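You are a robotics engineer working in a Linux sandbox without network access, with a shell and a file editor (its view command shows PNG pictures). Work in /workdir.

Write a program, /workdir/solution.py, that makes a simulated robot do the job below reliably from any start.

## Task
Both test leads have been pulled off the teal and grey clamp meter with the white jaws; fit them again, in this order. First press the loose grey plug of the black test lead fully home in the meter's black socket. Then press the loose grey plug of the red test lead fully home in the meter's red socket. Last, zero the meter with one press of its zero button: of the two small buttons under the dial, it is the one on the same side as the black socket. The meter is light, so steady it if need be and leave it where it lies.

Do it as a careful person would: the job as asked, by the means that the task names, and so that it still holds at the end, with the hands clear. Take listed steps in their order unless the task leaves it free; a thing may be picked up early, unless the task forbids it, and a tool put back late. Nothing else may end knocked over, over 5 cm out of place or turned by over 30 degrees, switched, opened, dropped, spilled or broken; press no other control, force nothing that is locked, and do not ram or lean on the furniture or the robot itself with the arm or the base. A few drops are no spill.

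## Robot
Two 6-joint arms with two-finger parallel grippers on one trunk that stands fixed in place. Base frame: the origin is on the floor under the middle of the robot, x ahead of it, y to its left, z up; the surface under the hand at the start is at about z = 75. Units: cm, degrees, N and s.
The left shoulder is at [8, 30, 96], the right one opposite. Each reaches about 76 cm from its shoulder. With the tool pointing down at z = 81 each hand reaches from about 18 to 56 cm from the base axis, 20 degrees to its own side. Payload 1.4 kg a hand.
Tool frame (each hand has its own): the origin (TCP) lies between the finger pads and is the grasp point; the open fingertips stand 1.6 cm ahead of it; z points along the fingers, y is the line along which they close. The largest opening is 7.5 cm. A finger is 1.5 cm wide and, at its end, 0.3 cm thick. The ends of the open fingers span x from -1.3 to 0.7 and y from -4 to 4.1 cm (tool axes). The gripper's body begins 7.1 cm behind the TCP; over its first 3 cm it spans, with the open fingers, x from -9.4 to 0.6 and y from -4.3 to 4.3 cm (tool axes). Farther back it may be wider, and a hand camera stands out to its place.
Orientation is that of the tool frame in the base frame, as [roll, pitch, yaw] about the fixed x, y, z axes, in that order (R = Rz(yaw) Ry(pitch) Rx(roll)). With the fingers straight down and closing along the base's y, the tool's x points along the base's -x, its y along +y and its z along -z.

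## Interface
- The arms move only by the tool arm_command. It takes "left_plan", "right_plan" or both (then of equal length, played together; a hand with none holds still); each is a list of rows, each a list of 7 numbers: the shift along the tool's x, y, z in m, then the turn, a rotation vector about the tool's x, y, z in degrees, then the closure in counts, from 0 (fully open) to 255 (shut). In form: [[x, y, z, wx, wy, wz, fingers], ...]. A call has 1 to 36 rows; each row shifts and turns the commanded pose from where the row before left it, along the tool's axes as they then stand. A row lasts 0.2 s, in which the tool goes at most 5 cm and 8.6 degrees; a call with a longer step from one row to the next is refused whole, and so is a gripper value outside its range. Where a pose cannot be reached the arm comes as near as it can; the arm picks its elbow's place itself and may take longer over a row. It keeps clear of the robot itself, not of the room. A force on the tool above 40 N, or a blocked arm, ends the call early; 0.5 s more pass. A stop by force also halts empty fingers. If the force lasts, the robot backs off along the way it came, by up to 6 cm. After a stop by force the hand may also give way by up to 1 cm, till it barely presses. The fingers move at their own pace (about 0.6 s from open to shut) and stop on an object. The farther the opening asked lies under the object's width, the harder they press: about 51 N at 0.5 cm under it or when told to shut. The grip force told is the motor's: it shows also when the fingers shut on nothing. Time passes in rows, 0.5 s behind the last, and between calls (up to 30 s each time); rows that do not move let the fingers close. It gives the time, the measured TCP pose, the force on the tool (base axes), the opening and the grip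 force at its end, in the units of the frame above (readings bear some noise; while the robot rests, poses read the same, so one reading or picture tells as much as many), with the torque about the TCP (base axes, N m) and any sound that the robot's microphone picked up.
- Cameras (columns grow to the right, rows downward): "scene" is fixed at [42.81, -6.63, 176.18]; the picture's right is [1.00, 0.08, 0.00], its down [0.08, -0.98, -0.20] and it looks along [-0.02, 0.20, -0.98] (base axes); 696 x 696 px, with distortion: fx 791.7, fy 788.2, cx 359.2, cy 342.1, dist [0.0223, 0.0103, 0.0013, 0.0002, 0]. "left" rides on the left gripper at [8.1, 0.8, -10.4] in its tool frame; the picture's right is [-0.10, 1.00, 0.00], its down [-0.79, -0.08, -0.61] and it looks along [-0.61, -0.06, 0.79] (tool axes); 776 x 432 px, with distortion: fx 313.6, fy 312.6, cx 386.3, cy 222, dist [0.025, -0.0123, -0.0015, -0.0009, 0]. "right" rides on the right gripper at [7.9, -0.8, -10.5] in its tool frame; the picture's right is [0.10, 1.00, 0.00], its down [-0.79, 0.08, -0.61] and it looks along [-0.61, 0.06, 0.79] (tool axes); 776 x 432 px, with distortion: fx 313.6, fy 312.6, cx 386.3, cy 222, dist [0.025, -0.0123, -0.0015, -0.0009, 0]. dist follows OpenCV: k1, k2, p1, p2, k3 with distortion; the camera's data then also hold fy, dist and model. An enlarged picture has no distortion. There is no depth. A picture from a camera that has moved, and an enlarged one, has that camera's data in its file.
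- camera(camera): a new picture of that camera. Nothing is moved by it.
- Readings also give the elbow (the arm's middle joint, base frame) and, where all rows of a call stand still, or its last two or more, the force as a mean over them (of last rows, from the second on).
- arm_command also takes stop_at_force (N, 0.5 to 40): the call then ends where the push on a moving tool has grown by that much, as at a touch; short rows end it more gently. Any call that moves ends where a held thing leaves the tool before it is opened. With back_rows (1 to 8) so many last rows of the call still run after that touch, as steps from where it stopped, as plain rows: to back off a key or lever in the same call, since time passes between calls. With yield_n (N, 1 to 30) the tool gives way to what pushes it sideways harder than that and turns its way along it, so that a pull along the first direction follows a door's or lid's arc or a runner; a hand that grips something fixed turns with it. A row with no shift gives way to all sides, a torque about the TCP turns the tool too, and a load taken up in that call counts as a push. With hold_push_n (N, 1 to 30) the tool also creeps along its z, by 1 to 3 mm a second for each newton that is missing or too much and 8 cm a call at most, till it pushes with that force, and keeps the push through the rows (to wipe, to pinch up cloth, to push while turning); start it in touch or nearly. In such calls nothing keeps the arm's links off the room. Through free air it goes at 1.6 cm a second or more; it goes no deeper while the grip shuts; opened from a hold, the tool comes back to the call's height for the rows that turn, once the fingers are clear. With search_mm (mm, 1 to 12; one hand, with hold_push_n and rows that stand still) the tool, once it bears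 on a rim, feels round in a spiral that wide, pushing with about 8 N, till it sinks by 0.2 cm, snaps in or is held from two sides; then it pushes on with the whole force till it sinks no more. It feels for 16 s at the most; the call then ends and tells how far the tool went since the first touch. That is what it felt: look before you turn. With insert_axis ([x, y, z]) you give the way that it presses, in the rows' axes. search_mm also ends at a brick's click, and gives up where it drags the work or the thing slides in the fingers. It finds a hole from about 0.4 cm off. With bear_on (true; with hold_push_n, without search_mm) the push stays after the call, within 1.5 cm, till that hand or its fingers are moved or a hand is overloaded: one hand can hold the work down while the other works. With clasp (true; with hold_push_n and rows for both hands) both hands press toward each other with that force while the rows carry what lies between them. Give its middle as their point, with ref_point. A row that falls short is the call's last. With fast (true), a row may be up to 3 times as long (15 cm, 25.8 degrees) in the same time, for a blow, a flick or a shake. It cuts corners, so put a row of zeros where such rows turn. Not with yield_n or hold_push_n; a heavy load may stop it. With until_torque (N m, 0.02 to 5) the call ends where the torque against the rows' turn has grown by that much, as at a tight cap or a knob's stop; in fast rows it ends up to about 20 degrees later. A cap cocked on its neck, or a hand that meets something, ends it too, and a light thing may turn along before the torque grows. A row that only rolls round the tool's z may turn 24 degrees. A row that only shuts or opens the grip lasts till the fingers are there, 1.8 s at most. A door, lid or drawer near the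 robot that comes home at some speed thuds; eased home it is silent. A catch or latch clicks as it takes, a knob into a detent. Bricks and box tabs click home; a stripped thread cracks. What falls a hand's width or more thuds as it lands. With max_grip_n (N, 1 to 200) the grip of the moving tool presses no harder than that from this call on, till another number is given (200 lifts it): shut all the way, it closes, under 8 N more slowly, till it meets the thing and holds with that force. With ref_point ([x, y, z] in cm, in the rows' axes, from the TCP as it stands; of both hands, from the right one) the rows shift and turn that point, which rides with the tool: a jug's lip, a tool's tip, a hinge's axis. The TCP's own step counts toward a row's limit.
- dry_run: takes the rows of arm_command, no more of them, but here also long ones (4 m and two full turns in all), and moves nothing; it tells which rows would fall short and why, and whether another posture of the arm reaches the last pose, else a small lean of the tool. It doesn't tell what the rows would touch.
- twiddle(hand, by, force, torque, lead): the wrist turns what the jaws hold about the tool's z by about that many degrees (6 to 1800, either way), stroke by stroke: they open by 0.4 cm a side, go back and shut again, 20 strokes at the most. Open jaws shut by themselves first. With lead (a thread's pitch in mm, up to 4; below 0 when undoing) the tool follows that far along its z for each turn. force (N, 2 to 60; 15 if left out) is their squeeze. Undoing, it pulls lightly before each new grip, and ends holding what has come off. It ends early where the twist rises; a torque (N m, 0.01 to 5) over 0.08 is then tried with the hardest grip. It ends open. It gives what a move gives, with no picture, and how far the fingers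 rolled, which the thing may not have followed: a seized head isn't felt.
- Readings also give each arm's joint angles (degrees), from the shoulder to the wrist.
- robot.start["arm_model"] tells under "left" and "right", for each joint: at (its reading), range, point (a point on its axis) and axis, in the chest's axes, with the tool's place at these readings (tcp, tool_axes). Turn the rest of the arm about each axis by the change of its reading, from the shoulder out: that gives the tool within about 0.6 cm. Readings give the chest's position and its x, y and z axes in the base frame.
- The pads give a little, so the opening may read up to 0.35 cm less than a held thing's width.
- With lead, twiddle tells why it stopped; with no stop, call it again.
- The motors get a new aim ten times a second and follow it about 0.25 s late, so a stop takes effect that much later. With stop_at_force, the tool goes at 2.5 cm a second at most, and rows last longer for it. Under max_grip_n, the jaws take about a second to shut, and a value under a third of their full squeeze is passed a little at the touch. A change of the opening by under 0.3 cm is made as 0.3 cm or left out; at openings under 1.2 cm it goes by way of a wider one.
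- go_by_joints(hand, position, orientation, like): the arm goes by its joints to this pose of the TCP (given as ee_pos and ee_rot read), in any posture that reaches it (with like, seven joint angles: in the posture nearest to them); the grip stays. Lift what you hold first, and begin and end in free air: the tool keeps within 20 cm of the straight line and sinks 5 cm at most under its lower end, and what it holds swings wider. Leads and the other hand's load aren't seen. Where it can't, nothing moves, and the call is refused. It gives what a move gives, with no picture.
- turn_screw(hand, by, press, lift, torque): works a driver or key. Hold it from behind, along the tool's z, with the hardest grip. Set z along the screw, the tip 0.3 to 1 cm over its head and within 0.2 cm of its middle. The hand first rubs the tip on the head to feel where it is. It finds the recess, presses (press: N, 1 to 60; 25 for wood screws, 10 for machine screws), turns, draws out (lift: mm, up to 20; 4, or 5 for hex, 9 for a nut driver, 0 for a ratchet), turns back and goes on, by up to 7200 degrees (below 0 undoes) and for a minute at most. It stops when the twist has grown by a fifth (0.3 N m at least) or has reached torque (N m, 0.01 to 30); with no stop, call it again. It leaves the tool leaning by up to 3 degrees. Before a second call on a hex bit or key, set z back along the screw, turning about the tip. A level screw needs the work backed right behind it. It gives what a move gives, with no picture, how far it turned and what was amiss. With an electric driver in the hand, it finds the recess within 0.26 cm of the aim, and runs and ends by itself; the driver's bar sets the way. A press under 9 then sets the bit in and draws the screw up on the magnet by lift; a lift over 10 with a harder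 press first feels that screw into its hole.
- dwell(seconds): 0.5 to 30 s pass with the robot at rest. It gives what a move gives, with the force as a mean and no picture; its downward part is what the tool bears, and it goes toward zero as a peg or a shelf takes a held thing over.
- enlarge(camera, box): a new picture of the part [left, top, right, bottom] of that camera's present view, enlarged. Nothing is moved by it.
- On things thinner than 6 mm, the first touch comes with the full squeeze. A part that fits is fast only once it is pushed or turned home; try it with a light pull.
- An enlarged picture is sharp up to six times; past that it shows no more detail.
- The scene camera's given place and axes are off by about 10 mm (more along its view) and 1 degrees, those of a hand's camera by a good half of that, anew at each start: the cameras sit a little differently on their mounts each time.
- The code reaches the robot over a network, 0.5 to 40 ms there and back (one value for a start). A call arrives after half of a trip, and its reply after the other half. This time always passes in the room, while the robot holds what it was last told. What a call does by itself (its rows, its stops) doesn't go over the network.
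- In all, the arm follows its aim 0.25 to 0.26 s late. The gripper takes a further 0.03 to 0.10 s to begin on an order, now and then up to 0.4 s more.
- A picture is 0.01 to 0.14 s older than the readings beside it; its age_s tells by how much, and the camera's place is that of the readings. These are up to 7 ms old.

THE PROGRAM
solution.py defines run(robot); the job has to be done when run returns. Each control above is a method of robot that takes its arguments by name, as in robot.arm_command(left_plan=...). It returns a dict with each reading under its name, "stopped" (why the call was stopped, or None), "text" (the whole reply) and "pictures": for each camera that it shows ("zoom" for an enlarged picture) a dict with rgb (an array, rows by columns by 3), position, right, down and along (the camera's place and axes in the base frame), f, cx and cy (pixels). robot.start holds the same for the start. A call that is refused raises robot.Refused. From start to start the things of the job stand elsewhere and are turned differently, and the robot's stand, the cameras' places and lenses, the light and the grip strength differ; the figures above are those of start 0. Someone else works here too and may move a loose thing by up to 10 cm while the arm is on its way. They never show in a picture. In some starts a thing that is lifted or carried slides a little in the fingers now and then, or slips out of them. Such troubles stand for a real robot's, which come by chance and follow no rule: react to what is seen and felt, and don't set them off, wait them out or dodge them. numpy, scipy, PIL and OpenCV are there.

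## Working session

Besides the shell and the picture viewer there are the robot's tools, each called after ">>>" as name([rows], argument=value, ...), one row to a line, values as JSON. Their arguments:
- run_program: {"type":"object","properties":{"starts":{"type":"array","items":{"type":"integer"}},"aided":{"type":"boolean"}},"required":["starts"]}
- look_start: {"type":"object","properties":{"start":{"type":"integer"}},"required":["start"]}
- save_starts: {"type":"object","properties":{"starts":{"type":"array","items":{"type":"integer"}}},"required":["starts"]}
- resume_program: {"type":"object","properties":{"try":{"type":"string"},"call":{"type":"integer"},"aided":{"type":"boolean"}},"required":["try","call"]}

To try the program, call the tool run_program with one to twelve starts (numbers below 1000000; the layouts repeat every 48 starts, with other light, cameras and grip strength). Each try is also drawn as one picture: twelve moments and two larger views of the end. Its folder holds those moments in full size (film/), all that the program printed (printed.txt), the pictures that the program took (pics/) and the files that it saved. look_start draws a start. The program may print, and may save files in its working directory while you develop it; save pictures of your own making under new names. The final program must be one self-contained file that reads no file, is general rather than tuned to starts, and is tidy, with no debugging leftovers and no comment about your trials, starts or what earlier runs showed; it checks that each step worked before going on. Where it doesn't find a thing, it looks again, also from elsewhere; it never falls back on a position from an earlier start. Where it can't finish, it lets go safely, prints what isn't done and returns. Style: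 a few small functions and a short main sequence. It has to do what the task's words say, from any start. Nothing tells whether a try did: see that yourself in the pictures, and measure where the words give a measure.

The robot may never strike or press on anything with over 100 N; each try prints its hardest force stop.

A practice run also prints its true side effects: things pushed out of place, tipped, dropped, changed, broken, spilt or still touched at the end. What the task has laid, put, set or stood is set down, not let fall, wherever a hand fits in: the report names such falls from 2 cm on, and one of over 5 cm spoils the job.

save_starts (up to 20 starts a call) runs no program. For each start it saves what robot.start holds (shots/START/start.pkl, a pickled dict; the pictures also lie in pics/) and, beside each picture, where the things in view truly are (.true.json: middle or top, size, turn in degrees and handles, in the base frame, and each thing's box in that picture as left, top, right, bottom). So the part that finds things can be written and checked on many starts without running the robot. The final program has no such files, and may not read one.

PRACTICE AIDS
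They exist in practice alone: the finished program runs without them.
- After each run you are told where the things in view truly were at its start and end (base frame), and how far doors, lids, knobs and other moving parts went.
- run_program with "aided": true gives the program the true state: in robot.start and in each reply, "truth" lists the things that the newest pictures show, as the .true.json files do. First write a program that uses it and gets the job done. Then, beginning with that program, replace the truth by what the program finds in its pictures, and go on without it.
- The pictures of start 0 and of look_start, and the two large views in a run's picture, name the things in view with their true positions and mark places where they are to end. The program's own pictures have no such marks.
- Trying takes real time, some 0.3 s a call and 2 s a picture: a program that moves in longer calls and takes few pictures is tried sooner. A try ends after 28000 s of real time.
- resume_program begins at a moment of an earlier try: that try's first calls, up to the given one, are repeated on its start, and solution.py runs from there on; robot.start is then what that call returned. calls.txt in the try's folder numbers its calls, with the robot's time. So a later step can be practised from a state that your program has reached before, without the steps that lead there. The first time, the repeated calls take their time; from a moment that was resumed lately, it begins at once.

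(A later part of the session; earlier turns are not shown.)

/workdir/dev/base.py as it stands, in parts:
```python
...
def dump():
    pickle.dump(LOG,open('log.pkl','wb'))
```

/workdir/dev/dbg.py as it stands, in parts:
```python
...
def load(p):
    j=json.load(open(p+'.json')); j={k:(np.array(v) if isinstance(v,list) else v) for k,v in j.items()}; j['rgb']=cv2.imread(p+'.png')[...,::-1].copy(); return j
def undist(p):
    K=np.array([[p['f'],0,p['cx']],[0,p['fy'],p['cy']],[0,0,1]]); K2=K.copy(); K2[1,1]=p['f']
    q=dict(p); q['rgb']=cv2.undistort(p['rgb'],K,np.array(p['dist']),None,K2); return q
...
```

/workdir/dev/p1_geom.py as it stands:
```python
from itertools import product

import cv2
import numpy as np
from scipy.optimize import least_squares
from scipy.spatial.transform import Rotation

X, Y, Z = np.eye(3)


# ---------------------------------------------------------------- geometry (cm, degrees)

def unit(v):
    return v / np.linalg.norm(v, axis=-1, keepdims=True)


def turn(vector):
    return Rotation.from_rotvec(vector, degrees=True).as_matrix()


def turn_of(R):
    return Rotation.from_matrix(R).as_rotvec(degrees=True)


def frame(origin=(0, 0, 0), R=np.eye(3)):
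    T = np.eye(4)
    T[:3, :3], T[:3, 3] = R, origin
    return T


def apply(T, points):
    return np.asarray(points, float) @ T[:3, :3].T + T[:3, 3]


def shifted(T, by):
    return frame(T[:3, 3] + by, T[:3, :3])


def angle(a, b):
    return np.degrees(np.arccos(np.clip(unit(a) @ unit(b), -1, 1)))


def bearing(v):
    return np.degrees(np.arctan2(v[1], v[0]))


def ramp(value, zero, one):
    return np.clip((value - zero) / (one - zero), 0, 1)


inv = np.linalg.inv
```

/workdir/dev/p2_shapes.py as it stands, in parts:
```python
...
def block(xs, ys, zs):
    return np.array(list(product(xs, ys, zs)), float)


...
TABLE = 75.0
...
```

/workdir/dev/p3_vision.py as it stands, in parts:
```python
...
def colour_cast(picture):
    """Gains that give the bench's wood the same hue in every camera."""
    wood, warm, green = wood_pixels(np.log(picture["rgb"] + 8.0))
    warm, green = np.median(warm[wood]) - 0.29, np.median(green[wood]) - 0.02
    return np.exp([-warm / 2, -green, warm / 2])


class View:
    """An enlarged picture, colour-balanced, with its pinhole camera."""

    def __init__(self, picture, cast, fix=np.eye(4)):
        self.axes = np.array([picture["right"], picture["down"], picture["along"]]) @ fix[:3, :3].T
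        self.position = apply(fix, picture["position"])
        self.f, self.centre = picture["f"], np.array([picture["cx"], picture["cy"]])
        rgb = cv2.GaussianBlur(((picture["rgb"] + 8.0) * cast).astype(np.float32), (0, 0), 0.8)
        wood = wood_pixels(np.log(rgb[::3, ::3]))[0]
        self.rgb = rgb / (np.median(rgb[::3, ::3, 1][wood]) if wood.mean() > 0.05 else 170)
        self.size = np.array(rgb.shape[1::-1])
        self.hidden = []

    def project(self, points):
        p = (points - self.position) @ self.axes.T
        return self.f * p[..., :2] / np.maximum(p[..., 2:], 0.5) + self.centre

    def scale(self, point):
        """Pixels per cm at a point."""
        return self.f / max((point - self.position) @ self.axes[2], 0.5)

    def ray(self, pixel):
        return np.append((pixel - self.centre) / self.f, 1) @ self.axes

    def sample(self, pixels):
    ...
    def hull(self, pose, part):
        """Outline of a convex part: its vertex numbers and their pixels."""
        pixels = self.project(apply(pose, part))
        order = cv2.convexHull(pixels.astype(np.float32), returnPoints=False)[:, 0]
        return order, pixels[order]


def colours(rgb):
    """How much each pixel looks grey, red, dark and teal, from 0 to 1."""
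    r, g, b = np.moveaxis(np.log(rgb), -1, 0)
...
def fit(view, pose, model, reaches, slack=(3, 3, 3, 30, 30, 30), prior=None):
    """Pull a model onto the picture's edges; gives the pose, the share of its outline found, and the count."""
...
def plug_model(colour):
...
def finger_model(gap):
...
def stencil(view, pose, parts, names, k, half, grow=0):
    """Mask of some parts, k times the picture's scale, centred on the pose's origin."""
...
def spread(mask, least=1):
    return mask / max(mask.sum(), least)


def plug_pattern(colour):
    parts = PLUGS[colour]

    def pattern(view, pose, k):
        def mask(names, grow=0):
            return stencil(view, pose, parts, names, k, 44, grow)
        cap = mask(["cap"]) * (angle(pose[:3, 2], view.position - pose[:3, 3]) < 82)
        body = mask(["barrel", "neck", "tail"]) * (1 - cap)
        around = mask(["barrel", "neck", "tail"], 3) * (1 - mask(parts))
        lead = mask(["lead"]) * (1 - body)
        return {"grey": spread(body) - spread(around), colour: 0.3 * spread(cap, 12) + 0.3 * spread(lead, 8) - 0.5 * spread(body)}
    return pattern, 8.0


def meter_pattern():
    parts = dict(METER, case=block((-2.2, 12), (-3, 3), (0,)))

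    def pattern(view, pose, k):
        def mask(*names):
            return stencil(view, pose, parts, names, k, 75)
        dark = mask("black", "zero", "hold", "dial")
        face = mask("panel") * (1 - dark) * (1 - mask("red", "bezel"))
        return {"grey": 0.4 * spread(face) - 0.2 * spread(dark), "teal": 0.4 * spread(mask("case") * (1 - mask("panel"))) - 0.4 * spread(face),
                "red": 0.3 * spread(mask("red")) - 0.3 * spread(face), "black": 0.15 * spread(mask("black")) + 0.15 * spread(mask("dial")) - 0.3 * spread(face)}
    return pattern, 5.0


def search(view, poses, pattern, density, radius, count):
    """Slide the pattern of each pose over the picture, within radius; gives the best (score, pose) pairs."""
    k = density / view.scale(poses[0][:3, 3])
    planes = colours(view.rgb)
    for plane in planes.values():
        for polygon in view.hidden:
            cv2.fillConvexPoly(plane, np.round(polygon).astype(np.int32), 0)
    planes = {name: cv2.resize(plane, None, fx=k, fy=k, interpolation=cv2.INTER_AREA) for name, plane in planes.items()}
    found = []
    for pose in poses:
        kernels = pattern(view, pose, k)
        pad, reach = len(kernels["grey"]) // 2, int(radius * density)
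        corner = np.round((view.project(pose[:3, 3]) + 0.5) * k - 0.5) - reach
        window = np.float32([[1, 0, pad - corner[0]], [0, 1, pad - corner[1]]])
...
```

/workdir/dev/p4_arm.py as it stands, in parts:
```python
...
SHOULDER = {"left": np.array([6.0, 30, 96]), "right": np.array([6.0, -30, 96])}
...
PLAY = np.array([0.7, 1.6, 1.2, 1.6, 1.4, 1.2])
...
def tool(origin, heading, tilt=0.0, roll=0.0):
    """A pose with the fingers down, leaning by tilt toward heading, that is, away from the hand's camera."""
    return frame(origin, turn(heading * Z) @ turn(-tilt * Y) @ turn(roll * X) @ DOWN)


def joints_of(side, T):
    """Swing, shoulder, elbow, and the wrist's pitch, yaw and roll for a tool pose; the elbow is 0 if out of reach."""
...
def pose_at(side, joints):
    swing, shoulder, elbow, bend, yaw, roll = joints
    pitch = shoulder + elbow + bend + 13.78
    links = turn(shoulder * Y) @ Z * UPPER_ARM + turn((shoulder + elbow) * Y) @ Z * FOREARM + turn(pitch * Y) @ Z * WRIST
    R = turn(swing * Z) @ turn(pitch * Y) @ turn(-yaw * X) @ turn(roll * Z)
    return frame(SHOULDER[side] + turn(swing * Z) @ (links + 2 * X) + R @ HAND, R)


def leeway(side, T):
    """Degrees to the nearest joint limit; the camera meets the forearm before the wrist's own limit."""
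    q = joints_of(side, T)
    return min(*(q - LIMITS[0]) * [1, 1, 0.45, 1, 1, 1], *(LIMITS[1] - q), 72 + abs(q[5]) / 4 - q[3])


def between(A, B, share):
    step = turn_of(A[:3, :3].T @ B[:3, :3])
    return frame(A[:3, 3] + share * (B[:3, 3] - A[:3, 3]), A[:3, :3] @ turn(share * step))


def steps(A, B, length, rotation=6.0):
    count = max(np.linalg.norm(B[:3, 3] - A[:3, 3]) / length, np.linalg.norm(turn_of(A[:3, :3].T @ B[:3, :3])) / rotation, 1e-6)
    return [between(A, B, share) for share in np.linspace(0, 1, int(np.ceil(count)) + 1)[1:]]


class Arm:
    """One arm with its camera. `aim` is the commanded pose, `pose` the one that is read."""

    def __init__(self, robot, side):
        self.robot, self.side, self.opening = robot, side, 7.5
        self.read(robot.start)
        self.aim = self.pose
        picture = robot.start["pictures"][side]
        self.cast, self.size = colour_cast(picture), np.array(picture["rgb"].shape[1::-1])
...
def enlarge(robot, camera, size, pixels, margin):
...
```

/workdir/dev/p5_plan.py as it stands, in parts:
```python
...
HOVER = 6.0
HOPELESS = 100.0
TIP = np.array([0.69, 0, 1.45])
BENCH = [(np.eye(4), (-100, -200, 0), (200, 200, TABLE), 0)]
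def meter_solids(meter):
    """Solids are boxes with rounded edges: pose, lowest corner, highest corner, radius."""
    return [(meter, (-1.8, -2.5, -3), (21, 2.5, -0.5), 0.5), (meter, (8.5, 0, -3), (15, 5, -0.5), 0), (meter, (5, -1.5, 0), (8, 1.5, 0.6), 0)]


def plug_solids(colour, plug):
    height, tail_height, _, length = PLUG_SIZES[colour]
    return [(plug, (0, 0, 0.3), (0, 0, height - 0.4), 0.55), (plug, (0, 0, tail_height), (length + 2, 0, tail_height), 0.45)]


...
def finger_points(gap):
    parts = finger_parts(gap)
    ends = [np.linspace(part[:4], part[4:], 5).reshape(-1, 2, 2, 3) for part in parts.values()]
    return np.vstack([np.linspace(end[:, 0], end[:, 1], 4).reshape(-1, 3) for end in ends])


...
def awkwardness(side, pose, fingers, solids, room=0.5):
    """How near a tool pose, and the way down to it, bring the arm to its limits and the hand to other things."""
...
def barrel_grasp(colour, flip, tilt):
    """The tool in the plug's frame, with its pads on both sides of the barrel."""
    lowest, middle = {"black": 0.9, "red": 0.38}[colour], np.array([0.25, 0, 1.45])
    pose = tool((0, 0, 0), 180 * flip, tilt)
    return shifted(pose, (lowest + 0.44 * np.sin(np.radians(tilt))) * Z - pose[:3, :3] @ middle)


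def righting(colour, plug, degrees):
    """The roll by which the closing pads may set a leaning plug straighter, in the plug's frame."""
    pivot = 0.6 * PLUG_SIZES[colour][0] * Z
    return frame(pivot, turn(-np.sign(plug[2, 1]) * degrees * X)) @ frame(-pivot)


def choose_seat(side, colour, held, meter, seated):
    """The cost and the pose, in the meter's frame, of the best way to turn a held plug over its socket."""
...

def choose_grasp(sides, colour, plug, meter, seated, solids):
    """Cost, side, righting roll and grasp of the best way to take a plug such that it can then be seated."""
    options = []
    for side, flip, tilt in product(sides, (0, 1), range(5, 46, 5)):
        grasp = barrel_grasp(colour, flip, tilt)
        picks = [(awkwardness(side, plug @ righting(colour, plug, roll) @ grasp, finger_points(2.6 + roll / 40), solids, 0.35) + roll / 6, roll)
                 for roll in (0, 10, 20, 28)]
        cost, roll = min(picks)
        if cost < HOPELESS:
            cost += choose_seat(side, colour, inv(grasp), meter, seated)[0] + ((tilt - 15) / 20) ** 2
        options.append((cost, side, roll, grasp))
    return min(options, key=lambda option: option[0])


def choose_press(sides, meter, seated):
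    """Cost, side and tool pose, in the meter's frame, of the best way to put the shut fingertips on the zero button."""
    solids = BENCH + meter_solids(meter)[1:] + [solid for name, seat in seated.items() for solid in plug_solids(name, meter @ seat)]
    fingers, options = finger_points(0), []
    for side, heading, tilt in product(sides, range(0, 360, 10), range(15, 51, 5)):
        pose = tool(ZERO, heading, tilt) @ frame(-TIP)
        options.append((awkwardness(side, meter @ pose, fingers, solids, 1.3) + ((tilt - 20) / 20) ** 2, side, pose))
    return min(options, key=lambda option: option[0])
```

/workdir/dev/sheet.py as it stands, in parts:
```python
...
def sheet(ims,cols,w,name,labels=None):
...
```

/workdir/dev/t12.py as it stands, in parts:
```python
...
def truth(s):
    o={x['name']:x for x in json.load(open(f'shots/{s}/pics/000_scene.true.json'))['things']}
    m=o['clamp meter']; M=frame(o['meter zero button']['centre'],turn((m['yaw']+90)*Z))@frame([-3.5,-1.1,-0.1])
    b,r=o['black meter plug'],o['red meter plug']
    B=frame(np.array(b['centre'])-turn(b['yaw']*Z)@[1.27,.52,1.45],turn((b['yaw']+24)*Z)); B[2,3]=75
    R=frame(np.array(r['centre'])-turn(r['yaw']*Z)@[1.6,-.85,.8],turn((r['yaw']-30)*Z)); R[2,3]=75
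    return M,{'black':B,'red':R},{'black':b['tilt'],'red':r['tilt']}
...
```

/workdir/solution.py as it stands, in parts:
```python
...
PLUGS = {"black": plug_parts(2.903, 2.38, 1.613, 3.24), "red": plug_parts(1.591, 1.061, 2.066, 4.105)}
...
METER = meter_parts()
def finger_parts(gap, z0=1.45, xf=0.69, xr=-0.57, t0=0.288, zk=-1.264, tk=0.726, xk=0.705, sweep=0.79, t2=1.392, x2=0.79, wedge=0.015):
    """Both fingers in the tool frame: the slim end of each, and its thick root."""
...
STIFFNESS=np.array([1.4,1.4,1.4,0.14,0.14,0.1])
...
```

```bash
cd /workdir && python3 - <<'E'
s=open('dev/p3_vision.py').read()
a=s.index('def plug_pattern')
s=s[:a]+'''def plug_pattern(colour):
    parts, body = PLUGS[colour], ["barrel", "neck", "tail"]

    def pattern(view, pose, k):
        def mask(names, grow=0):
            return stencil(view, pose, parts, names, k, 44, grow)
        cap = mask(["cap"]) * (angle(pose[:3, 2], view.position - pose[:3, 3]) < 82)
        grey = mask(body) * (1 - cap)
        around, lead = mask(body, 3) * (1 - mask(parts)), mask(["lead"]) * (1 - grey)
        return {"grey": spread(grey) - spread(around), colour: 0.3 * spread(cap, 12) + 0.3 * spread(lead, 8) - 0.5 * spread(grey)}
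    return pattern


def meter_pattern(view, pose, k):
    parts = dict(METER, case=block((-2.2, 12), (-3, 3), (0,)))

    def mask(*names):
        return stencil(view, pose, parts, names, k, 75)
    dark = mask("black", "zero", "hold", "dial")
    face = spread(mask("panel") * (1 - dark) * (1 - mask("red", "bezel")))
    return {"grey": 0.4 * face - 0.2 * spread(dark), "teal": 0.4 * spread(mask("case") * (1 - mask("panel"))) - 0.4 * face,
            "red": 0.3 * spread(mask("red")) - 0.3 * face, "black": 0.15 * spread(mask("black")) + 0.15 * spread(mask("dial")) - 0.3 * face}


def attitudes(yaws, rolls=(0,), pitches=(0,)):
    return [turn(yaw * Z) @ turn(pitch * Y) @ turn(roll * X) for yaw, roll, pitch in product(yaws, rolls, pitches)]


class Thing(NamedTuple):
    """How a thing is recognised: a coarse colour pattern finds it, an outline model gives its pose."""
    name: str
    pattern: Callable
    density: float
    attitudes: list
    model: Callable
    corners: np.ndarray
    height: float


THE_METER = Thing("meter", meter_pattern, 5.0, attitudes(range(0, 360, 6)), meter_model, block((-1.5, 7), (-2.5, 2.5), (0,)), TABLE + 3.1)
THE_PLUG = {colour: Thing(colour + " plug", plug_pattern(colour), 8.0, attitudes(range(0, 360, 15), range(-80, 81, 20)), plug_model(colour),
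                          np.vstack([parts["barrel"][::8], parts["tail"][::8]]), TABLE) for colour, parts in PLUGS.items()}


def search(view, thing, place, turns, radius):
    """Slide the pattern of each attitude over the picture, within radius of place; gives (score, pose) pairs, best first."""
    k = thing.density / view.scale(place)
    planes = colours(view.rgb)
    for plane, polygon in product(planes.values(), view.hidden):
        cv2.fillConvexPoly(plane, np.round(polygon).astype(np.int32), 0)
    planes = {name: cv2.resize(plane, None, fx=k, fy=k, interpolation=cv2.INTER_AREA) for name, plane in planes.items()}
    reach, found = int(radius * thing.density), []
    corner = np.round((view.project(place) + 0.5) * k - 0.5) - reach
    for R in turns:
        kernels = thing.pattern(view, frame(place, R), k)
        pad = len(kernels["grey"]) // 2
        window = np.float32([[1, 0, pad - corner[0]], [0, 1, pad - corner[1]]])
        area = cv2.warpAffine(np.dstack([planes[name] for name in kernels]), window, (2 * (reach + pad) + 1,) * 2)
        _, score, _, spot = cv2.minMaxLoc(cv2.matchTemplate(area, np.dstack(list(kernels.values())).astype(np.float32), cv2.TM_CCORR))
        found.append((score, frame(view.on_level((corner + spot + 0.5) / k - 0.5, place[2]), R)))
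    return sorted(found, key=lambda pair: -pair[0])


def best_fit(view, model, guesses, reaches=(0.5, 0.4, 0.3, 0.2, 0.1, 0.05, 0.03), **options):
    return max((fit(view, guess, model, reaches, **options) for guess in guesses), key=lambda result: result[1] * result[2])


class Camera:
    """A camera that takes enlarged pictures of given places and finds things in them."""

    def __init__(self, robot, name):
        picture = robot.start["pictures"][name]
        self.robot, self.name, self.cast = robot, name, colour_cast(picture)
        self.size, self.f, self.centre = np.array(picture["rgb"].shape[1::-1]), picture["f"], np.array([picture["cx"], picture["cy"]])
        self.told = frame(picture["position"], np.array([picture["right"], picture["down"], picture["along"]]).T)
        self.fix, self.hidden = np.eye(4), []

    def look(self, points, margin):
        local = apply(inv(self.fix @ self.told), points)
        depth = np.maximum(local[:, 2:], 3)
        pixels, margin = self.f * local[:, :2] / depth + self.centre, margin * self.f / np.median(depth)
        low, high = pixels.min(0) - margin, pixels.max(0) + margin
        half = self.size / 2 * np.clip(((high - low) / self.size).max(), 1 / 6, 1)
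        middle = np.clip((low + high) / 2, half, self.size - half)
        reply = self.robot.enlarge(camera=self.name, box=[int(round(v)) for v in (*(middle - half), *(middle + half))])
        view = View(reply["pictures"]["zoom"], self.cast, self.fix)
        view.hide(np.eye(4), self.hidden)
        return view

    def recognise(self, thing, guess, radius, covers=()):
        """The thing's pose if it lies within radius of the guess, else None."""
        view = self.look(apply(guess, thing.corners), radius)
        view.hide(np.eye(4), covers)
        turns = [guess[:3, :3] @ R for R in attitudes(range(-12, 13, 4))] if thing is THE_METER else [guess[:3, :3]] + thing.attitudes
        pose, share, count = best_fit(view, thing.model, [guess] + [pose for _, pose in search(view, thing, guess[:3, 3], turns, radius)[:5]])
        return pose if share > 0.6 and count > 40 else None

    def follow(self, thing, guess, covers=()):
        """The pose of a thing that is known to within a few millimetres, or None."""
        view = self.look(apply(guess, thing.corners), 0.8)
        view.hide(np.eye(4), covers)
        pose, share, count = best_fit(view, thing.model, [guess])
        return pose if share > 0.75 and count > 40 else self.recognise(thing, guess, 3.5, covers)

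    def hunt(self, thing, radius):
        """Go over the bench cell by cell, from its middle out; gives the thing's pose or None."""
        cells = block(np.arange(21 + radius, 70 + radius, 1.9 * radius), np.arange(-33 + radius, 30 + radius, 1.9 * radius), (thing.height,))
        for cell in sorted(cells, key=lambda cell: np.linalg.norm(cell[:2] - (38, 0))):
            tried = []
            for score, guess in search(self.look(cell + block((-radius, radius), (-radius, radius), (0,)), 2), thing, cell, thing.attitudes, radius):
                if score > 0.45 and len(tried) < 3 and all(np.linalg.norm(guess[:3, 3] - place) > 3 for place in tried):
                    tried.append(guess[:3, 3])
                    pose = self.recognise(thing, guess, 2.5)
                    if pose is not None:
                        return pose
        return None
'''
s=s.replace('''    def ray(self, pixel):
        return np.append((pixel - self.centre) / self.f, 1) @ self.axes
''','''    def on_level(self, pixel, height):
        ray = np.append((pixel - self.centre) / self.f, 1) @ self.axes
        return self.position + ray * (height - self.position[2]) / min(ray[2], -0.05)
''').replace('''        return order, pixels[order]
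''','''        return order, pixels[order]

    def hide(self, pose, parts):
        self.hidden += [self.hull(pose, part)[1] for part in parts]
''').replace("def __init__(self, picture, cast, fix=np.eye(4)):","def __init__(self, picture, cast, fix):")
open('dev/p3_vision.py','w').write(s)

s=open('dev/p4_arm.py').read()
a=s.index('class Arm')
s=s[:a]+'''class Arm(Camera):
    """One arm with its camera. `aim` is the commanded pose, `pose` the one that is read."""

    def __init__(self, robot, side):
        super().__init__(robot, side)
        self.side, self.opening, self.heard = side, 7.5, []
        self.mount, self.mount_share = np.eye(4), 0.0
        self.aim = self.tool_pose(robot.start)
        self.lens = inv(self.aim) @ self.told
        self.read(robot.start)

    def tool_pose(self, reply):
        return frame(reply[self.side + "_ee_pos"], Rotation.from_euler("xyz", reply[self.side + "_ee_rot"], degrees=True).as_matrix())

    def read(self, reply):
        self.reply, self.pose, self.gap = reply, self.tool_pose(reply), reply[self.side + "_finger_gap"]
        self.told, self.fix = self.pose @ self.lens, self.pose @ self.mount @ inv(self.pose)
        self.hidden = [apply(self.pose, part) for part in finger_parts(self.gap).values()]

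    def play(self, poses):
        """Run through poses, one row each; True unless the robot stopped early."""
        closure = int(np.clip(round(255 * (1 - self.opening / 7.5)), 0, 255))
        for first in range(0, len(poses), 36):
            rows = []
            for pose in poses[first:first + 36]:
                step, self.aim = inv(self.aim) @ pose, pose
                rows.append([*map(float, step[:3, 3] / 100), *map(float, turn_of(step[:3, :3])), closure])
            self.read(self.robot.arm_command(**{self.side + "_plan": rows}))
            self.heard.append(str(self.reply.get("heard", "")))
            if self.reply["stopped"]:
                self.aim = self.pose
                return False
        return True

    def slide(self, goal, length=1.5):
        return self.play(steps(self.aim, goal, length))

    def travel(self, goal, length=4.0):
        """Through free air by the joints, never lower than on the straight way."""
        start, end = joints_of(self.side, self.aim), joints_of(self.side, goal)
        poses = [self.aim]
        for share in np.linspace(0, 1, int(abs(end - start).max() / 2) + 2)[1:-1]:
            poses.append(pose_at(self.side, start + share * (end - start)))
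            poses[-1][2, 3] = max(poses[-1][2, 3], self.aim[2, 3] + share * (goal[2, 3] - self.aim[2, 3]))
        return self.play(paced(poses + [goal], length, 2 * length))

    def park(self):
        outward = np.sign(SHOULDER[self.side][1])
        rest = tool((25, 45 * outward, 94), 35 * outward, 15)
        if np.linalg.norm(self.aim[:3, 3] - rest[:3, 3]) > 3:
            self.travel(rest)

    def senses(self, goal):
        """The way each joint turns when the tool sinks from goal."""
        return np.where(joints_of(self.side, shifted(goal, -0.5 * Z)) - joints_of(self.side, goal) > -0.03, 1, -1)

    def settle(self, goal, senses):
        """Come to rest at the commanded goal with every joint's friction taken up in the given sense."""
        before = pose_at(self.side, joints_of(self.side, goal) - senses * PLAY)
        return self.play(steps(self.aim, before, 1.5) + [before] + [between(before, goal, s) for s in (0.4, 0.7, 0.9, 1, 1)])

    def grip(self, opening):
        self.opening = opening
        return self.play([self.aim] * 3)

    def press(self, tip, forces, sound=None):
        """Bear straight down on what the tip touches, harder step by step, until the sound is heard; then ease off."""
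        joints = joints_of(self.side, self.pose)
        sinks = [apply(pose_at(self.side, joints), tip)[2] - apply(pose_at(self.side, joints + 0.1 * axis), tip)[2] for axis in np.eye(6)]
        give = np.array(sinks) / 100 / np.radians(0.1) / STIFFNESS
        self.heard = []
        for force in forces:
            goal = pose_at(self.side, joints + force * give)
            if not self.play(steps(self.aim, goal, 0.6, 2) + [goal]) or sound and sound in " ".join(self.heard):
                break
        self.play(steps(self.aim, pose_at(self.side, joints), 1, 3))
        return bool(sound) and sound in " ".join(self.heard)

    def calibrate(self):
        """Find how the camera sits on its mount from the fingertips it shows."""
        if self.mount_share > 0.9:
            return
        self.fix, self.hidden = np.eye(4), []
        view = self.look(apply(self.pose, block((-1, 0.7), (-self.gap / 2, self.gap / 2), (-0.5, 1.45))), 1.8)
        starts = [self.pose @ frame(offset) for offset in (0 * X, 0.8 * X, -0.8 * X, 0.6 * Y, -0.6 * Y)]
        pose, share, _ = best_fit(view, finger_model(self.gap), starts, (1.0, 0.8, 0.5, 0.3, 0.2, 0.1, 0.05), slack=(1, 1, 1, 0.3, 0.3, 0.3), prior=self.pose)
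        if share > max(self.mount_share, 0.5):
            self.mount, self.mount_share = inv(pose) @ self.pose, share
        self.read(self.reply)
'''
s=s.replace("DOWN = ","STIFFNESS = np.array([1.4, 1.35, 1.35, 0.135, 0.135, 0.1])\nDOWN = ")
s=s.replace('''class Arm(Camera)''','''def paced(path, length, rotation):
    """Poses along a path, evenly spaced by at most length and rotation, with a gentle start and end."""
    sizes = [max(np.linalg.norm(B[:3, 3] - A[:3, 3]) / length, degrees_between(A, B) / rotation, 1e-6) for A, B in zip(path, path[1:])]
    ends = np.cumsum([0] + sizes)
    paces = np.cumsum([0.4] + [1] * int(ends[-1]) + [0.5, 0.2])
    places = np.interp(paces * ends[-1] / paces[-1], ends, np.arange(len(ends))).clip(0, len(sizes) - 1e-9)
    return [between(path[int(place)], path[int(place) + 1], place % 1) for place in places]


class Arm(Camera)''')
s=s.replace("np.linalg.norm(turn_of(A[:3, :3].T @ B[:3, :3])) / rotation","degrees_between(A, B) / rotation")
open('dev/p4_arm.py','w').write(s)
s=open('dev/p1_geom.py').read()
s=s.replace("from itertools import product\n","from itertools import product\nfrom typing import Callable, NamedTuple\n")
s=s.replace("def bearing",'''def degrees_between(A, B):
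    return np.linalg.norm(turn_of(A[:3, :3].T @ B[:3, :3]))


def bearing''')
open('dev/p1_geom.py','w').write(s)
s=open('dev/p5_plan.py').read()
s=s.replace('''def choose_grasp(sides, colour, plug, meter, seated, solids):
    """Cost, side, righting roll and grasp of the best way to take a plug such that it can then be seated."""
    options = []
    for side, flip, tilt in product(sides, (0, 1), range(5, 46, 5)):
        grasp = barrel_grasp(colour, flip, tilt)
        picks = [(awkwardness(side, plug @ righting(colour, plug, roll) @ grasp, finger_points(2.6 + roll / 40), solids, 0.35) + roll / 6, roll)
                 for roll in (0, 10, 20, 28)]
        cost, roll = min(picks)
        if cost < HOPELESS:
            cost += choose_seat(side, colour, inv(grasp), meter, seated)[0] + ((tilt - 15) / 20) ** 2
        options.append((cost, side, roll, grasp))
    return min(options, key=lambda option: option[0])
''','''class Grasp(NamedTuple):
    cost: float
    side: str
    opening: float
    righting: np.ndarray
    tool: np.ndarray


def grasps(colour, plug, meter, seated, solids):
    """The ways to take a plug by its barrel such that it can then be seated."""
    fingers = {roll: finger_points(2.6 + roll / 40) for roll in (0, 10, 20, 28)}
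    for side, flip, tilt in product(SHOULDER, (0, 1), range(5, 46, 5)):
        grasp = barrel_grasp(colour, flip, tilt)
        cost, roll = min((awkwardness(side, plug @ righting(colour, plug, roll) @ grasp, points, solids, 0.35) + roll / 6, roll)
                         for roll, points in fingers.items())
        if cost < HOPELESS:
            cost += choose_seat(side, colour, inv(grasp), meter, seated)[0] + ((tilt - 15) / 20) ** 2
        if cost < HOPELESS:
            yield Grasp(cost, side, 2.6 + roll / 40, righting(colour, plug, roll), grasp)
''')
s=s.replace("def choose_press(sides, meter, seated):","def choose_press(meter, seated, sides=tuple(SHOULDER)):")
open('dev/p5_plan.py','w').write(s)
E
cat > dev/p6_job.py <<'E'


# ---------------------------------------------------------------- the job

class Trouble(Exception):
    """A step did not work this time."""


def need(value, trouble):
    if value is None or value is False:
        raise Trouble(trouble)
    return value


class Bench:
    """The cameras, the arms and what is known of the meter."""

    def __init__(self, robot):
        self.scene = Camera(robot, "scene")
        self.arms = {side: Arm(robot, side) for side in SHOULDER}
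        self.meter, self.seated = None, {}

    def use(self, side):
        for arm in self.arms.values():
            if arm.side != side:
                arm.park()
        return self.arms.get(side)

    def find(self, thing, busy=None):
        """Search with the scene camera, then with the camera of each free hand."""
        self.use(busy)
        pose = self.scene.hunt(thing, 11)
        if pose is not None:
            eye, lowest = self.scene.told[:3, 3], 0 if thing is THE_METER else pose[2, 3] - apply(pose, thing.corners)[:, 2].min()
            return frame(eye + (pose[:3, 3] - eye) * (thing.height + lowest - eye[2]) / (pose[2, 3] - eye[2]), pose[:3, :3])
        for arm in self.arms.values():
            if pose is None and arm.side != busy:
                outward = np.sign(SHOULDER[arm.side][1])
                arm.travel(tool((30, 24 * outward, 98), -45 * outward, 5))
                pose = arm.hunt(thing, 8)
                arm.park()
        return need(pose, f"the {thing.name} is not to be seen")

    def seated_parts(self, meter):
        return [apply(meter @ seat, part) for colour, seat in self.seated.items() for part in PLUGS[colour].values()]

    def solids(self):
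        return BENCH + meter_solids(self.meter) + [solid for colour, seat in self.seated.items() for solid in plug_solids(colour, self.meter @ seat)]


def home_in(arm, wanted, tolerance, first):
    """Correct the aim until the tool is where its camera wants it; wanted() looks and gives that pose."""
    senses = arm.senses(first)
    arm.settle(arm.aim @ inv(arm.pose) @ first, senses)
    for attempt in range(8):
        goal = wanted()
        tip = apply(goal, TIP) - apply(arm.pose, TIP)
        if np.hypot(*tip[:2]) < tolerance * (1 + attempt / 6) and abs(tip[2]) < 0.3 and degrees_between(goal, arm.pose) < 2.5:
            return tip
        arm.settle(arm.aim @ inv(arm.pose) @ goal, senses)
    raise Trouble("the hand does not come to its place")


def approach(bench, colour):
    """Bring a hand over the plug, choosing the grasp anew from what its camera shows."""
    plug, arm = bench.find(THE_PLUG[colour]), None
    for _ in range(4):
        def effort(grasp):
            return grasp.cost + (3 if arm is None or grasp.side != arm.side else degrees_between(plug @ grasp.righting @ grasp.tool, arm.pose) / 50)

        grasp = need(min(grasps(colour, plug, bench.meter, bench.seated, bench.solids()), key=effort, default=None), "no hand can take the plug")
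        over = plug @ grasp.righting @ frame(HOVER * Z) @ grasp.tool
        if arm is bench.arms[grasp.side] and degrees_between(over, arm.pose) < 25:
            break
        arm = bench.use(grasp.side)
        arm.opening = grasp.opening
        arm.travel(over)
        arm.calibrate()
        plug = need(arm.recognise(THE_PLUG[colour], plug, 4.5), "the plug is not where it was")
    return arm, plug, grasp


def in_hand(arm, colour, held, least=0.5):
    """Where the plug sits in the fingers, from a picture."""
    need(arm.gap > 0.7, "the plug is not in the fingers")
    view = arm.look(apply(arm.pose @ held, THE_PLUG[colour].corners), 1.0)
    guesses = [arm.pose @ held @ frame(offset) for offset in (0 * X, 0.4 * X, -0.4 * X, 0.4 * Z, -0.4 * Z)]
    pose, share, _ = best_fit(view, THE_PLUG[colour].model, guesses, (0.4, 0.3, 0.2, 0.1, 0.05, 0.03), slack=(0.5, 0.1, 0.5, 2, 10, 3), prior=guesses[0])
    return inv(arm.pose) @ pose if share > least else held


def pick(bench, colour):
    arm, plug, grasp = approach(bench, colour)
    above = grasp.righting @ frame(2.3 * Z) @ grasp.tool

    def wanted():
        nonlocal plug
        plug = need(arm.follow(THE_PLUG[colour], plug), "the plug is not where it was")
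        return plug @ above

    arm.opening = grasp.opening
    rest = home_in(arm, wanted, 0.15, plug @ above)
    up = (plug @ grasp.righting)[:3, 2]
    arm.slide(shifted(arm.aim, rest - 2.3 * up), 0.6)
    arm.grip(0)
    need(0.75 < arm.gap < 1.25, "the fingers did not shut on the plug alone")
    arm.slide(shifted(arm.aim, (HOVER + 1) * Z))
    return arm, in_hand(arm, colour, inv(grasp.tool))


def carry(bench, arm, colour, held):
    """Bring the held plug over its socket; gives how it is to be seated and how it is held."""
    seat = None
    for _ in range(5):
        cost, better = choose_seat(arm.side, colour, held, bench.meter, bench.seated)
        need(bool(cost < HOPELESS), "the socket is out of reach with this grasp")
        if seat is not None and degrees_between(seat, better) < 20:
            return better, held
        seat = better
        arm.travel(bench.meter @ seat @ frame(4 * Z) @ inv(held), 3.0)
        held = in_hand(arm, colour, held)
        covers = bench.seated_parts(bench.meter) + [apply(arm.pose @ held, part) for part in PLUGS[colour].values()]
        meter = arm.recognise(THE_METER, bench.meter, 4.5, covers)
        if meter is None:
            meter, seat = bench.find(THE_METER, arm.side), None
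        bench.meter = meter
    return need(seat, "the meter is not where it was"), held


def insert(bench, arm, colour, seat, held):
    """Line the plug up with its socket and push until it snaps home."""
    def offset():
        need(arm.gap > 0.7, "the plug is not in the fingers")
        covers = bench.seated_parts(bench.meter) + [apply(arm.pose @ held, part) for part in PLUGS[colour].values()]
        bench.meter = need(arm.follow(THE_METER, bench.meter, covers), "the meter is not where it was")
        return (inv(bench.meter @ seat) @ arm.pose @ held)[:3, 3]

    def over(height):
        return bench.meter @ seat @ frame(height * Z) @ inv(held)

    def wanted(height):
        offset()
        return over(height)

    for _ in range(3):
        home_in(arm, lambda: wanted(1.6), 0.4, over(1.6))
        held = in_hand(arm, colour, held, 0.7)
        rest = home_in(arm, lambda: wanted(0.5), 0.07, over(0.5))
        arm.slide(shifted(arm.aim, rest - 1.0 * Z), 0.2)
        if np.hypot(*offset()[:2]) < 0.25 and arm.press(held[:3, 3], (8, 14, 18, 22, 26, 30), "snap"):
            return
        arm.slide(shifted(arm.aim, 1.6 * Z), 0.5)
    raise Trouble("the plug does not snap home")


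def withdraw(arm, height=HOVER):
    arm.slide(shifted(arm.aim, height * Z), 1.0)


def fit_plug(bench, colour):
    arm, held = pick(bench, colour)
    seat, held = carry(bench, arm, colour, held)
    insert(bench, arm, colour, seat, held)
    arm.grip(1.7)
    withdraw(arm, 4)
    bench.seated[colour] = seat
    bench.meter = need(arm.follow(THE_METER, bench.meter, bench.seated_parts(bench.meter)), "the meter is not where it was")
    arm.follow(THE_PLUG[colour], bench.meter @ seat)
    withdraw(arm, 4)


def zero_meter(bench):
    _, side, pose = choose_press(bench.meter, bench.seated)
    arm = bench.use(side)
    arm.opening = 3.0 if arm.mount_share < 0.9 else 0
    arm.travel(bench.meter @ frame(HOVER * Z) @ pose)
    arm.calibrate()
    arm.opening = 0
    bench.meter = need(arm.recognise(THE_METER, bench.meter, 4.5, bench.seated_parts(bench.meter)), "the meter is not where it was")
    _, _, pose = choose_press(bench.meter, bench.seated, [side])
    arm.travel(bench.meter @ frame(4 * Z) @ pose)

    def wanted(height):
        bench.meter = need(arm.follow(THE_METER, bench.meter, bench.seated_parts(bench.meter)), "the meter is not where it was")
        return bench.meter @ frame(height * Z) @ pose

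    home_in(arm, lambda: wanted(2), 0.5, wanted(2))
    rest = home_in(arm, lambda: wanted(0.8), 0.1, bench.meter @ frame(0.8 * Z) @ pose)
    arm.slide(shifted(arm.aim, rest - 1.2 * Z), 0.2)
    wanted(0)
    arm.press(TIP, (3, 5, 7, 9))
    withdraw(arm)


def run(robot):
    bench = Bench(robot)
    bench.meter = bench.find(THE_METER)
    for colour in PLUGS:
        fit_plug(bench, colour)
    zero_meter(bench)
    bench.use(None)
E
cat > dev/hook.py <<'E'


# ================= development hook
import pickle as _pickle, time as _time, traceback as _tb
np.set_printoptions(precision=2, suppress=True, linewidth=200)
_LOG=[]; _TXT=[]; _S={'t':0,'n':0,'view':None}
def _say(*a): _TXT.append(f"{_S['n']:3d} {_S['t']:5.1f} "+' '.join(str(x) for x in a))
def _pp(T): return f"{T[:3,3]} z{T[:3,2]} h{bearing(T[:3,0]):.0f}"
class _Robot:
    def __init__(s,r): s.r=r; s.start=r.start; s.Refused=r.Refused
    def __getattr__(s,name):
        def call(**k):
            rep=getattr(s.r,name)(**k); _S['n']+=1; _S['t']=rep.get('time_s',_S['t']); _S['reply']=rep
            if rep.get('stopped'): _say('STOPPED',rep['stopped'])
            if rep.get('heard'): _say('HEARD',rep['heard'])
            return rep
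        return call
def _wrap(owner,name,after):
    f=owner[name] if isinstance(owner,dict) else getattr(owner,name)
    def g(*a,**k):
        try: r=f(*a,**k)
        except Trouble as e: _say('TROUBLE in',name,e); raise
        after(r,*a,**k); return r
    if isinstance(owner,dict): owner[name]=g
    else: setattr(owner,name,g)
def _look(v,cam,*a):
    p=dict(_S['reply']['pictures']['zoom']); p['rgb']=cv2.imencode('.jpg',p['rgb'],[1,93])[1]
    v.log=dict(tag='view',n=_S['n'],cam=cam.name,pic=p,cast=cam.cast,fix=cam.fix,hidden=v.hidden,pose=getattr(cam,'pose',None),gap=getattr(cam,'gap',None),fits=[]); _LOG.append(v.log)
def _kind(model):
    return 'meter' if model is meter_model else next((c for c in PLUGS if THE_PLUG[c].model is model),'finger')
def _best(r,view,model,guesses,*a,**k):
    view.log['hidden']=view.hidden; view.log['fits'].append((_kind(model),r[0],float(r[1]),float(r[2]),guesses[0]))
    _say(' fit',view.log['cam'],_kind(model),_pp(r[0]),f'{r[1]:.2f} {r[2]:.0f} moved',r[0][:3,3]-guesses[0][:3,3])
def _search(r,view,thing,place,turns,radius): _say(' search',thing.name,place,radius,f'{r[0][0]:.2f}',r[0][1][:3,3])
def _play(r,arm,poses):
    _say('  move',arm.side[0],len(poses),arm.pose[:3,3],'lag',arm.aim[:3,3]-arm.pose[:3,3],'F',np.array(arm.reply[arm.side+'_force']),'gap',arm.gap,f'lee{leeway(arm.side,arm.aim):.0f}')
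    _LOG.append(dict(tag='move',n=_S['n'],side=arm.side,aim=arm.aim,pose=arm.pose))
_G=globals()
_wrap(Camera,'look',_look); _wrap(_G,'best_fit',_best); _wrap(_G,'search',_search); _wrap(Arm,'play',_play)
_wrap(Arm,'calibrate',lambda r,arm:_say('mount',arm.side,arm.mount[:3,3],arm.mount_share))
_wrap(Arm,'press',lambda r,*a:_say('PRESS',r))
_wrap(_G,'approach',lambda r,*a:_say('APPROACH',r[0].side,_pp(r[1]),f'cost {r[2].cost:.1f} flip {int(r[2].tool[0,0]>0)} tilt {angle(r[2].tool[:3,2],-Z):.0f} right {degrees_between(r[2].righting,np.eye(4)):.0f}'))
_wrap(_G,'in_hand',lambda r,arm,c,held,*a:_say('HELD change',(inv(held)@r)[:3,3],turn_of((inv(held)@r)[:3,:3])))
_wrap(_G,'carry',lambda r,*a:_say('CARRY yaw',round(bearing(r[0][:3,0]))))
_home_in=home_in
def home_in(arm,wanted,*a,**k):
    def w():
        g=wanted(); _say(' ERR',apply(g,TIP)-apply(arm.pose,TIP),f'{degrees_between(g,arm.pose):.1f}'); return g
    return _home_in(arm,w,*a,**k)
for _n in ('pick','insert','fit_plug','zero_meter'): _wrap(_G,_n,lambda r,*a,_n=_n:_say('DONE',_n))
_run=run
def run(robot):
    try: _run(_Robot(robot))
    except Exception: _say(_tb.format_exc()); print(_tb.format_exc()[-300:])
    finally:
        _pickle.dump(_LOG,open('log.pkl','wb')); open('log.txt','w').write('\n'.join(_TXT)+'\n')
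E
cat > dev/build.sh <<'E'
cd /workdir; cat dev/p[1-6]_*.py > /tmp/final.py; if [ "$1" = final ]; then cp /tmp/final.py solution.py; else cat /tmp/final.py dev/hook.py $1 > solution.py; fi; python3 -c "exec(open('solution.py').read())" && wc -l solution.py
E
sh dev/build.sh
cat > dev/t13.py <<'E'
import sys; argv=sys.argv; sys.argv=argv[:1]
exec(open('/workdir/dev/t12.py').read())
for s in range(int(argv[1]),48,2):
    M,P,T=truth(s); pic=undist(load(f'shots/{s}/pics/000_scene')); v=View(pic,colour_cast(pic),np.eye(4)); line=f'{s:2d}'; t0=time.time()
    for c in P:
        r=search(v,THE_PLUG[c],np.array([40,0,75.]),THE_PLUG[c].attitudes,26)
        d=np.array([np.linalg.norm(p[:2,3]-P[c][:2,3]) for _,p in r]); sc=np.array([x for x,_ in r])
        line+=f' | {c} t{T[c]:2d} true {sc[d<4.5].max(initial=0):.2f} false {sc[d>=4.5].max(initial=0):.2f}'
    print(line,f'{time.time()-t0:.0f}s',flush=True)
E
(python3 dev/t13.py 0 > /tmp/a.txt & python3 dev/t13.py 1 > /tmp/b.txt; wait); sort -n /tmp/a.txt /tmp/b.txt
```

```text
962 solution.py
 0 | black t 1 true 1.08 false 0.91 | red t 8 true 1.13 false 0.95 25s
 1 | black t56 true 0.92 false 0.89 | red t 5 true 1.00 false 1.04 26s
 2 | black t22 true 0.90 false 0.92 | red t 0 true 1.00 false 0.89 25s
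 3 | black t34 true 0.77 false 0.94 | red t32 true 1.22 false 0.90 25s
 4 | black t 4 true 1.01 false 0.86 | red t14 true 1.08 false 0.99 24s
 5 | black t 5 true 1.11 false 0.89 | red t 6 true 1.01 false 1.02 25s
 6 | black t 1 true 0.82 false 0.91 | red t 1 true 1.22 false 1.02 26s
 7 | black t 4 true 0.83 false 0.87 | red t85 true 0.98 false 0.99 27s
 8 | black t 0 true 1.00 false 0.93 | red t 7 true 1.05 false 0.92 26s
 9 | black t 9 true 0.96 false 0.90 | red t 7 true 1.11 false 0.98 25s
10 | black t 6 true 0.88 false 0.93 | red t11 true 0.94 false 1.05 28s
11 | black t 1 true 1.14 false 0.98 | red t 1 true 1.06 false 0.93 28s
12 | black t41 true 0.91 false 0.99 | red t 1 true 1.12 false 1.01 27s
13 | black t 7 true 0.94 false 0.91 | red t10 true 1.09 false 0.96 27s
14 | black t 1 true 0.93 false 1.00 | red t 1 true 0.93 false 0.91 25s
15 | black t 1 true 0.95 false 0.95 | red t 1 true 1.12 false 0.95 24s
16 | black t90 true 0.65 false 0.90 | red t 0 true 1.21 false 1.05 25s
17 | black t 4 true 0.57 false 0.84 | red t 8 true 1.14 false 0.99 23s
18 | black t45 true 0.89 false 0.95 | red t 1 true 1.28 false 0.95 25s
19 | black t48 true 0.91 false 0.93 | red t28 true 1.00 false 0.90 25s
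20 | black t29 true 0.84 false 0.89 | red t 8 true 1.27 false 0.85 25s
21 | black t36 true 0.63 false 0.96 | red t12 true 0.90 false 0.94 23s
22 | black t 7 true 0.87 false 0.86 | red t 9 true 1.04 false 1.03 24s
23 | black t12 true 0.93 false 0.92 | red t 5 true 1.14 false 1.05 24s
24 | black t 0 true 1.02 false 0.96 | red t 5 true 0.87 false 1.03 24s
25 | black t79 true 1.18 false 0.87 | red t 3 true 1.13 false 1.03 24s
26 | black t 6 true 1.14 false 0.94 | red t10 true 1.11 false 0.97 22s
27 | black t 6 true 0.92 false 0.96 | red t19 true 1.11 false 1.11 23s
28 | black t40 true 0.74 false 0.89 | red t 6 true 1.07 false 0.92 25s
29 | black t 9 true 1.01 false 0.97 | red t 2 true 1.18 false 0.97 25s
30 | black t 3 true 1.04 false 0.86 | red t 3 true 1.16 false 1.00 25s
31 | black t 0 true 0.80 false 0.93 | red t 5 true 1.07 false 0.85 25s
32 | black t 4 true 1.11 false 0.93 | red t 1 true 0.94 false 0.83 26s
33 | black t38 true 0.91 false 0.95 | red t 3 true 1.15 false 0.96 24s
34 | black t10 true 0.95 false 0.90 | red t11 true 0.97 false 0.99 25s
35 | black t 4 true 0.90 false 0.95 | red t 3 true 1.17 false 1.01 22s
36 | black t32 true 0.94 false 0.90 | red t 9 true 0.94 false 0.94 17s
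37 | black t 1 true 0.97 false 0.91 | red t 4 true 1.13 false 0.88 16s
38 | black t10 true 1.01 false 0.96 | red t76 true 0.49 false 0.89 19s
39 | black t 3 true 0.93 false 0.90 | red t 5 true 0.84 false 1.09 20s
40 | black t 1 true 0.73 false 0.93 | red t10 true 1.02 false 0.91 17s
41 | black t 3 true 1.02 false 0.91 | red t 7 true 1.19 false 0.97 19s
42 | black t 7 true 0.88 false 0.91 | red t82 true 1.03 false 0.78 19s
43 | black t 1 true 1.06 false 0.98 | red t11 true 1.18 false 1.05 19s
44 | black t 0 true 1.02 false 0.94 | red t 3 true 0.97 false 0.86 17s
45 | black t 2 true 1.02 false 0.99 | red t 3 true 1.12 false 1.00 17s
46 | black t 7 true 1.09 false 0.99 | red t 8 true 1.23 false 1.09 16s
47 | black t 6 true 0.86 false 0.96 | red t17 true 1.21 false 0.97 18s
```

```bash
cd /workdir && wc -l dev/p[1-6]_*.py dev/hook.py && cat > dev/t14.py <<'E'
import sys; argv=sys.argv; sys.argv=argv[:1]
exec(open('/workdir/dev/t12.py').read())
ims=[];lab=[]
for s in (3,17,21,39,40,28):
    M,P,T=truth(s); pic=undist(load(f'shots/{s}/pics/000_scene')); v=View(pic,colour_cast(pic),np.eye(4))
    c='red' if s==39 else 'black'
    r=search(v,THE_PLUG[c],np.array([40,0,75.]),THE_PLUG[c].attitudes[::2],26); tried=[]
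    for sc,p in [(0,P[c])]+r:
        if len(tried)<5 and (sc==0 or all(np.linalg.norm(p[:3,3]-q)>4 for q in tried)):
            tried.append(p[:3,3]); u=v.project(p[:3,3]); im=cv2.getRectSubPix(pic['rgb'],(90,90),tuple(map(float,u)))[...,::-1]; im=cv2.resize(im,None,fx=3,fy=3,interpolation=cv2.INTER_CUBIC)
            if sc:
                for n in ('barrel','tail'): cv2.polylines(im,[((v.hull(p,PLUGS[c][n])[1]-u+45)*3).astype(np.int32)],True,(0,255,0))
            ims.append(im); lab.append(f'{s} {sc:.2f}')
    while len(ims)%5: ims.append(ims[-1]*0); lab.append('')
sheet(ims,5,230,'a',lab)
E
python3 dev/t14.py
```

```text
   57 dev/p1_geom.py
   54 dev/p2_shapes.py
  331 dev/p3_vision.py
  151 dev/p4_arm.py
  112 dev/p5_plan.py
  201 dev/p6_job.py
   56 dev/hook.py
  962 total
```

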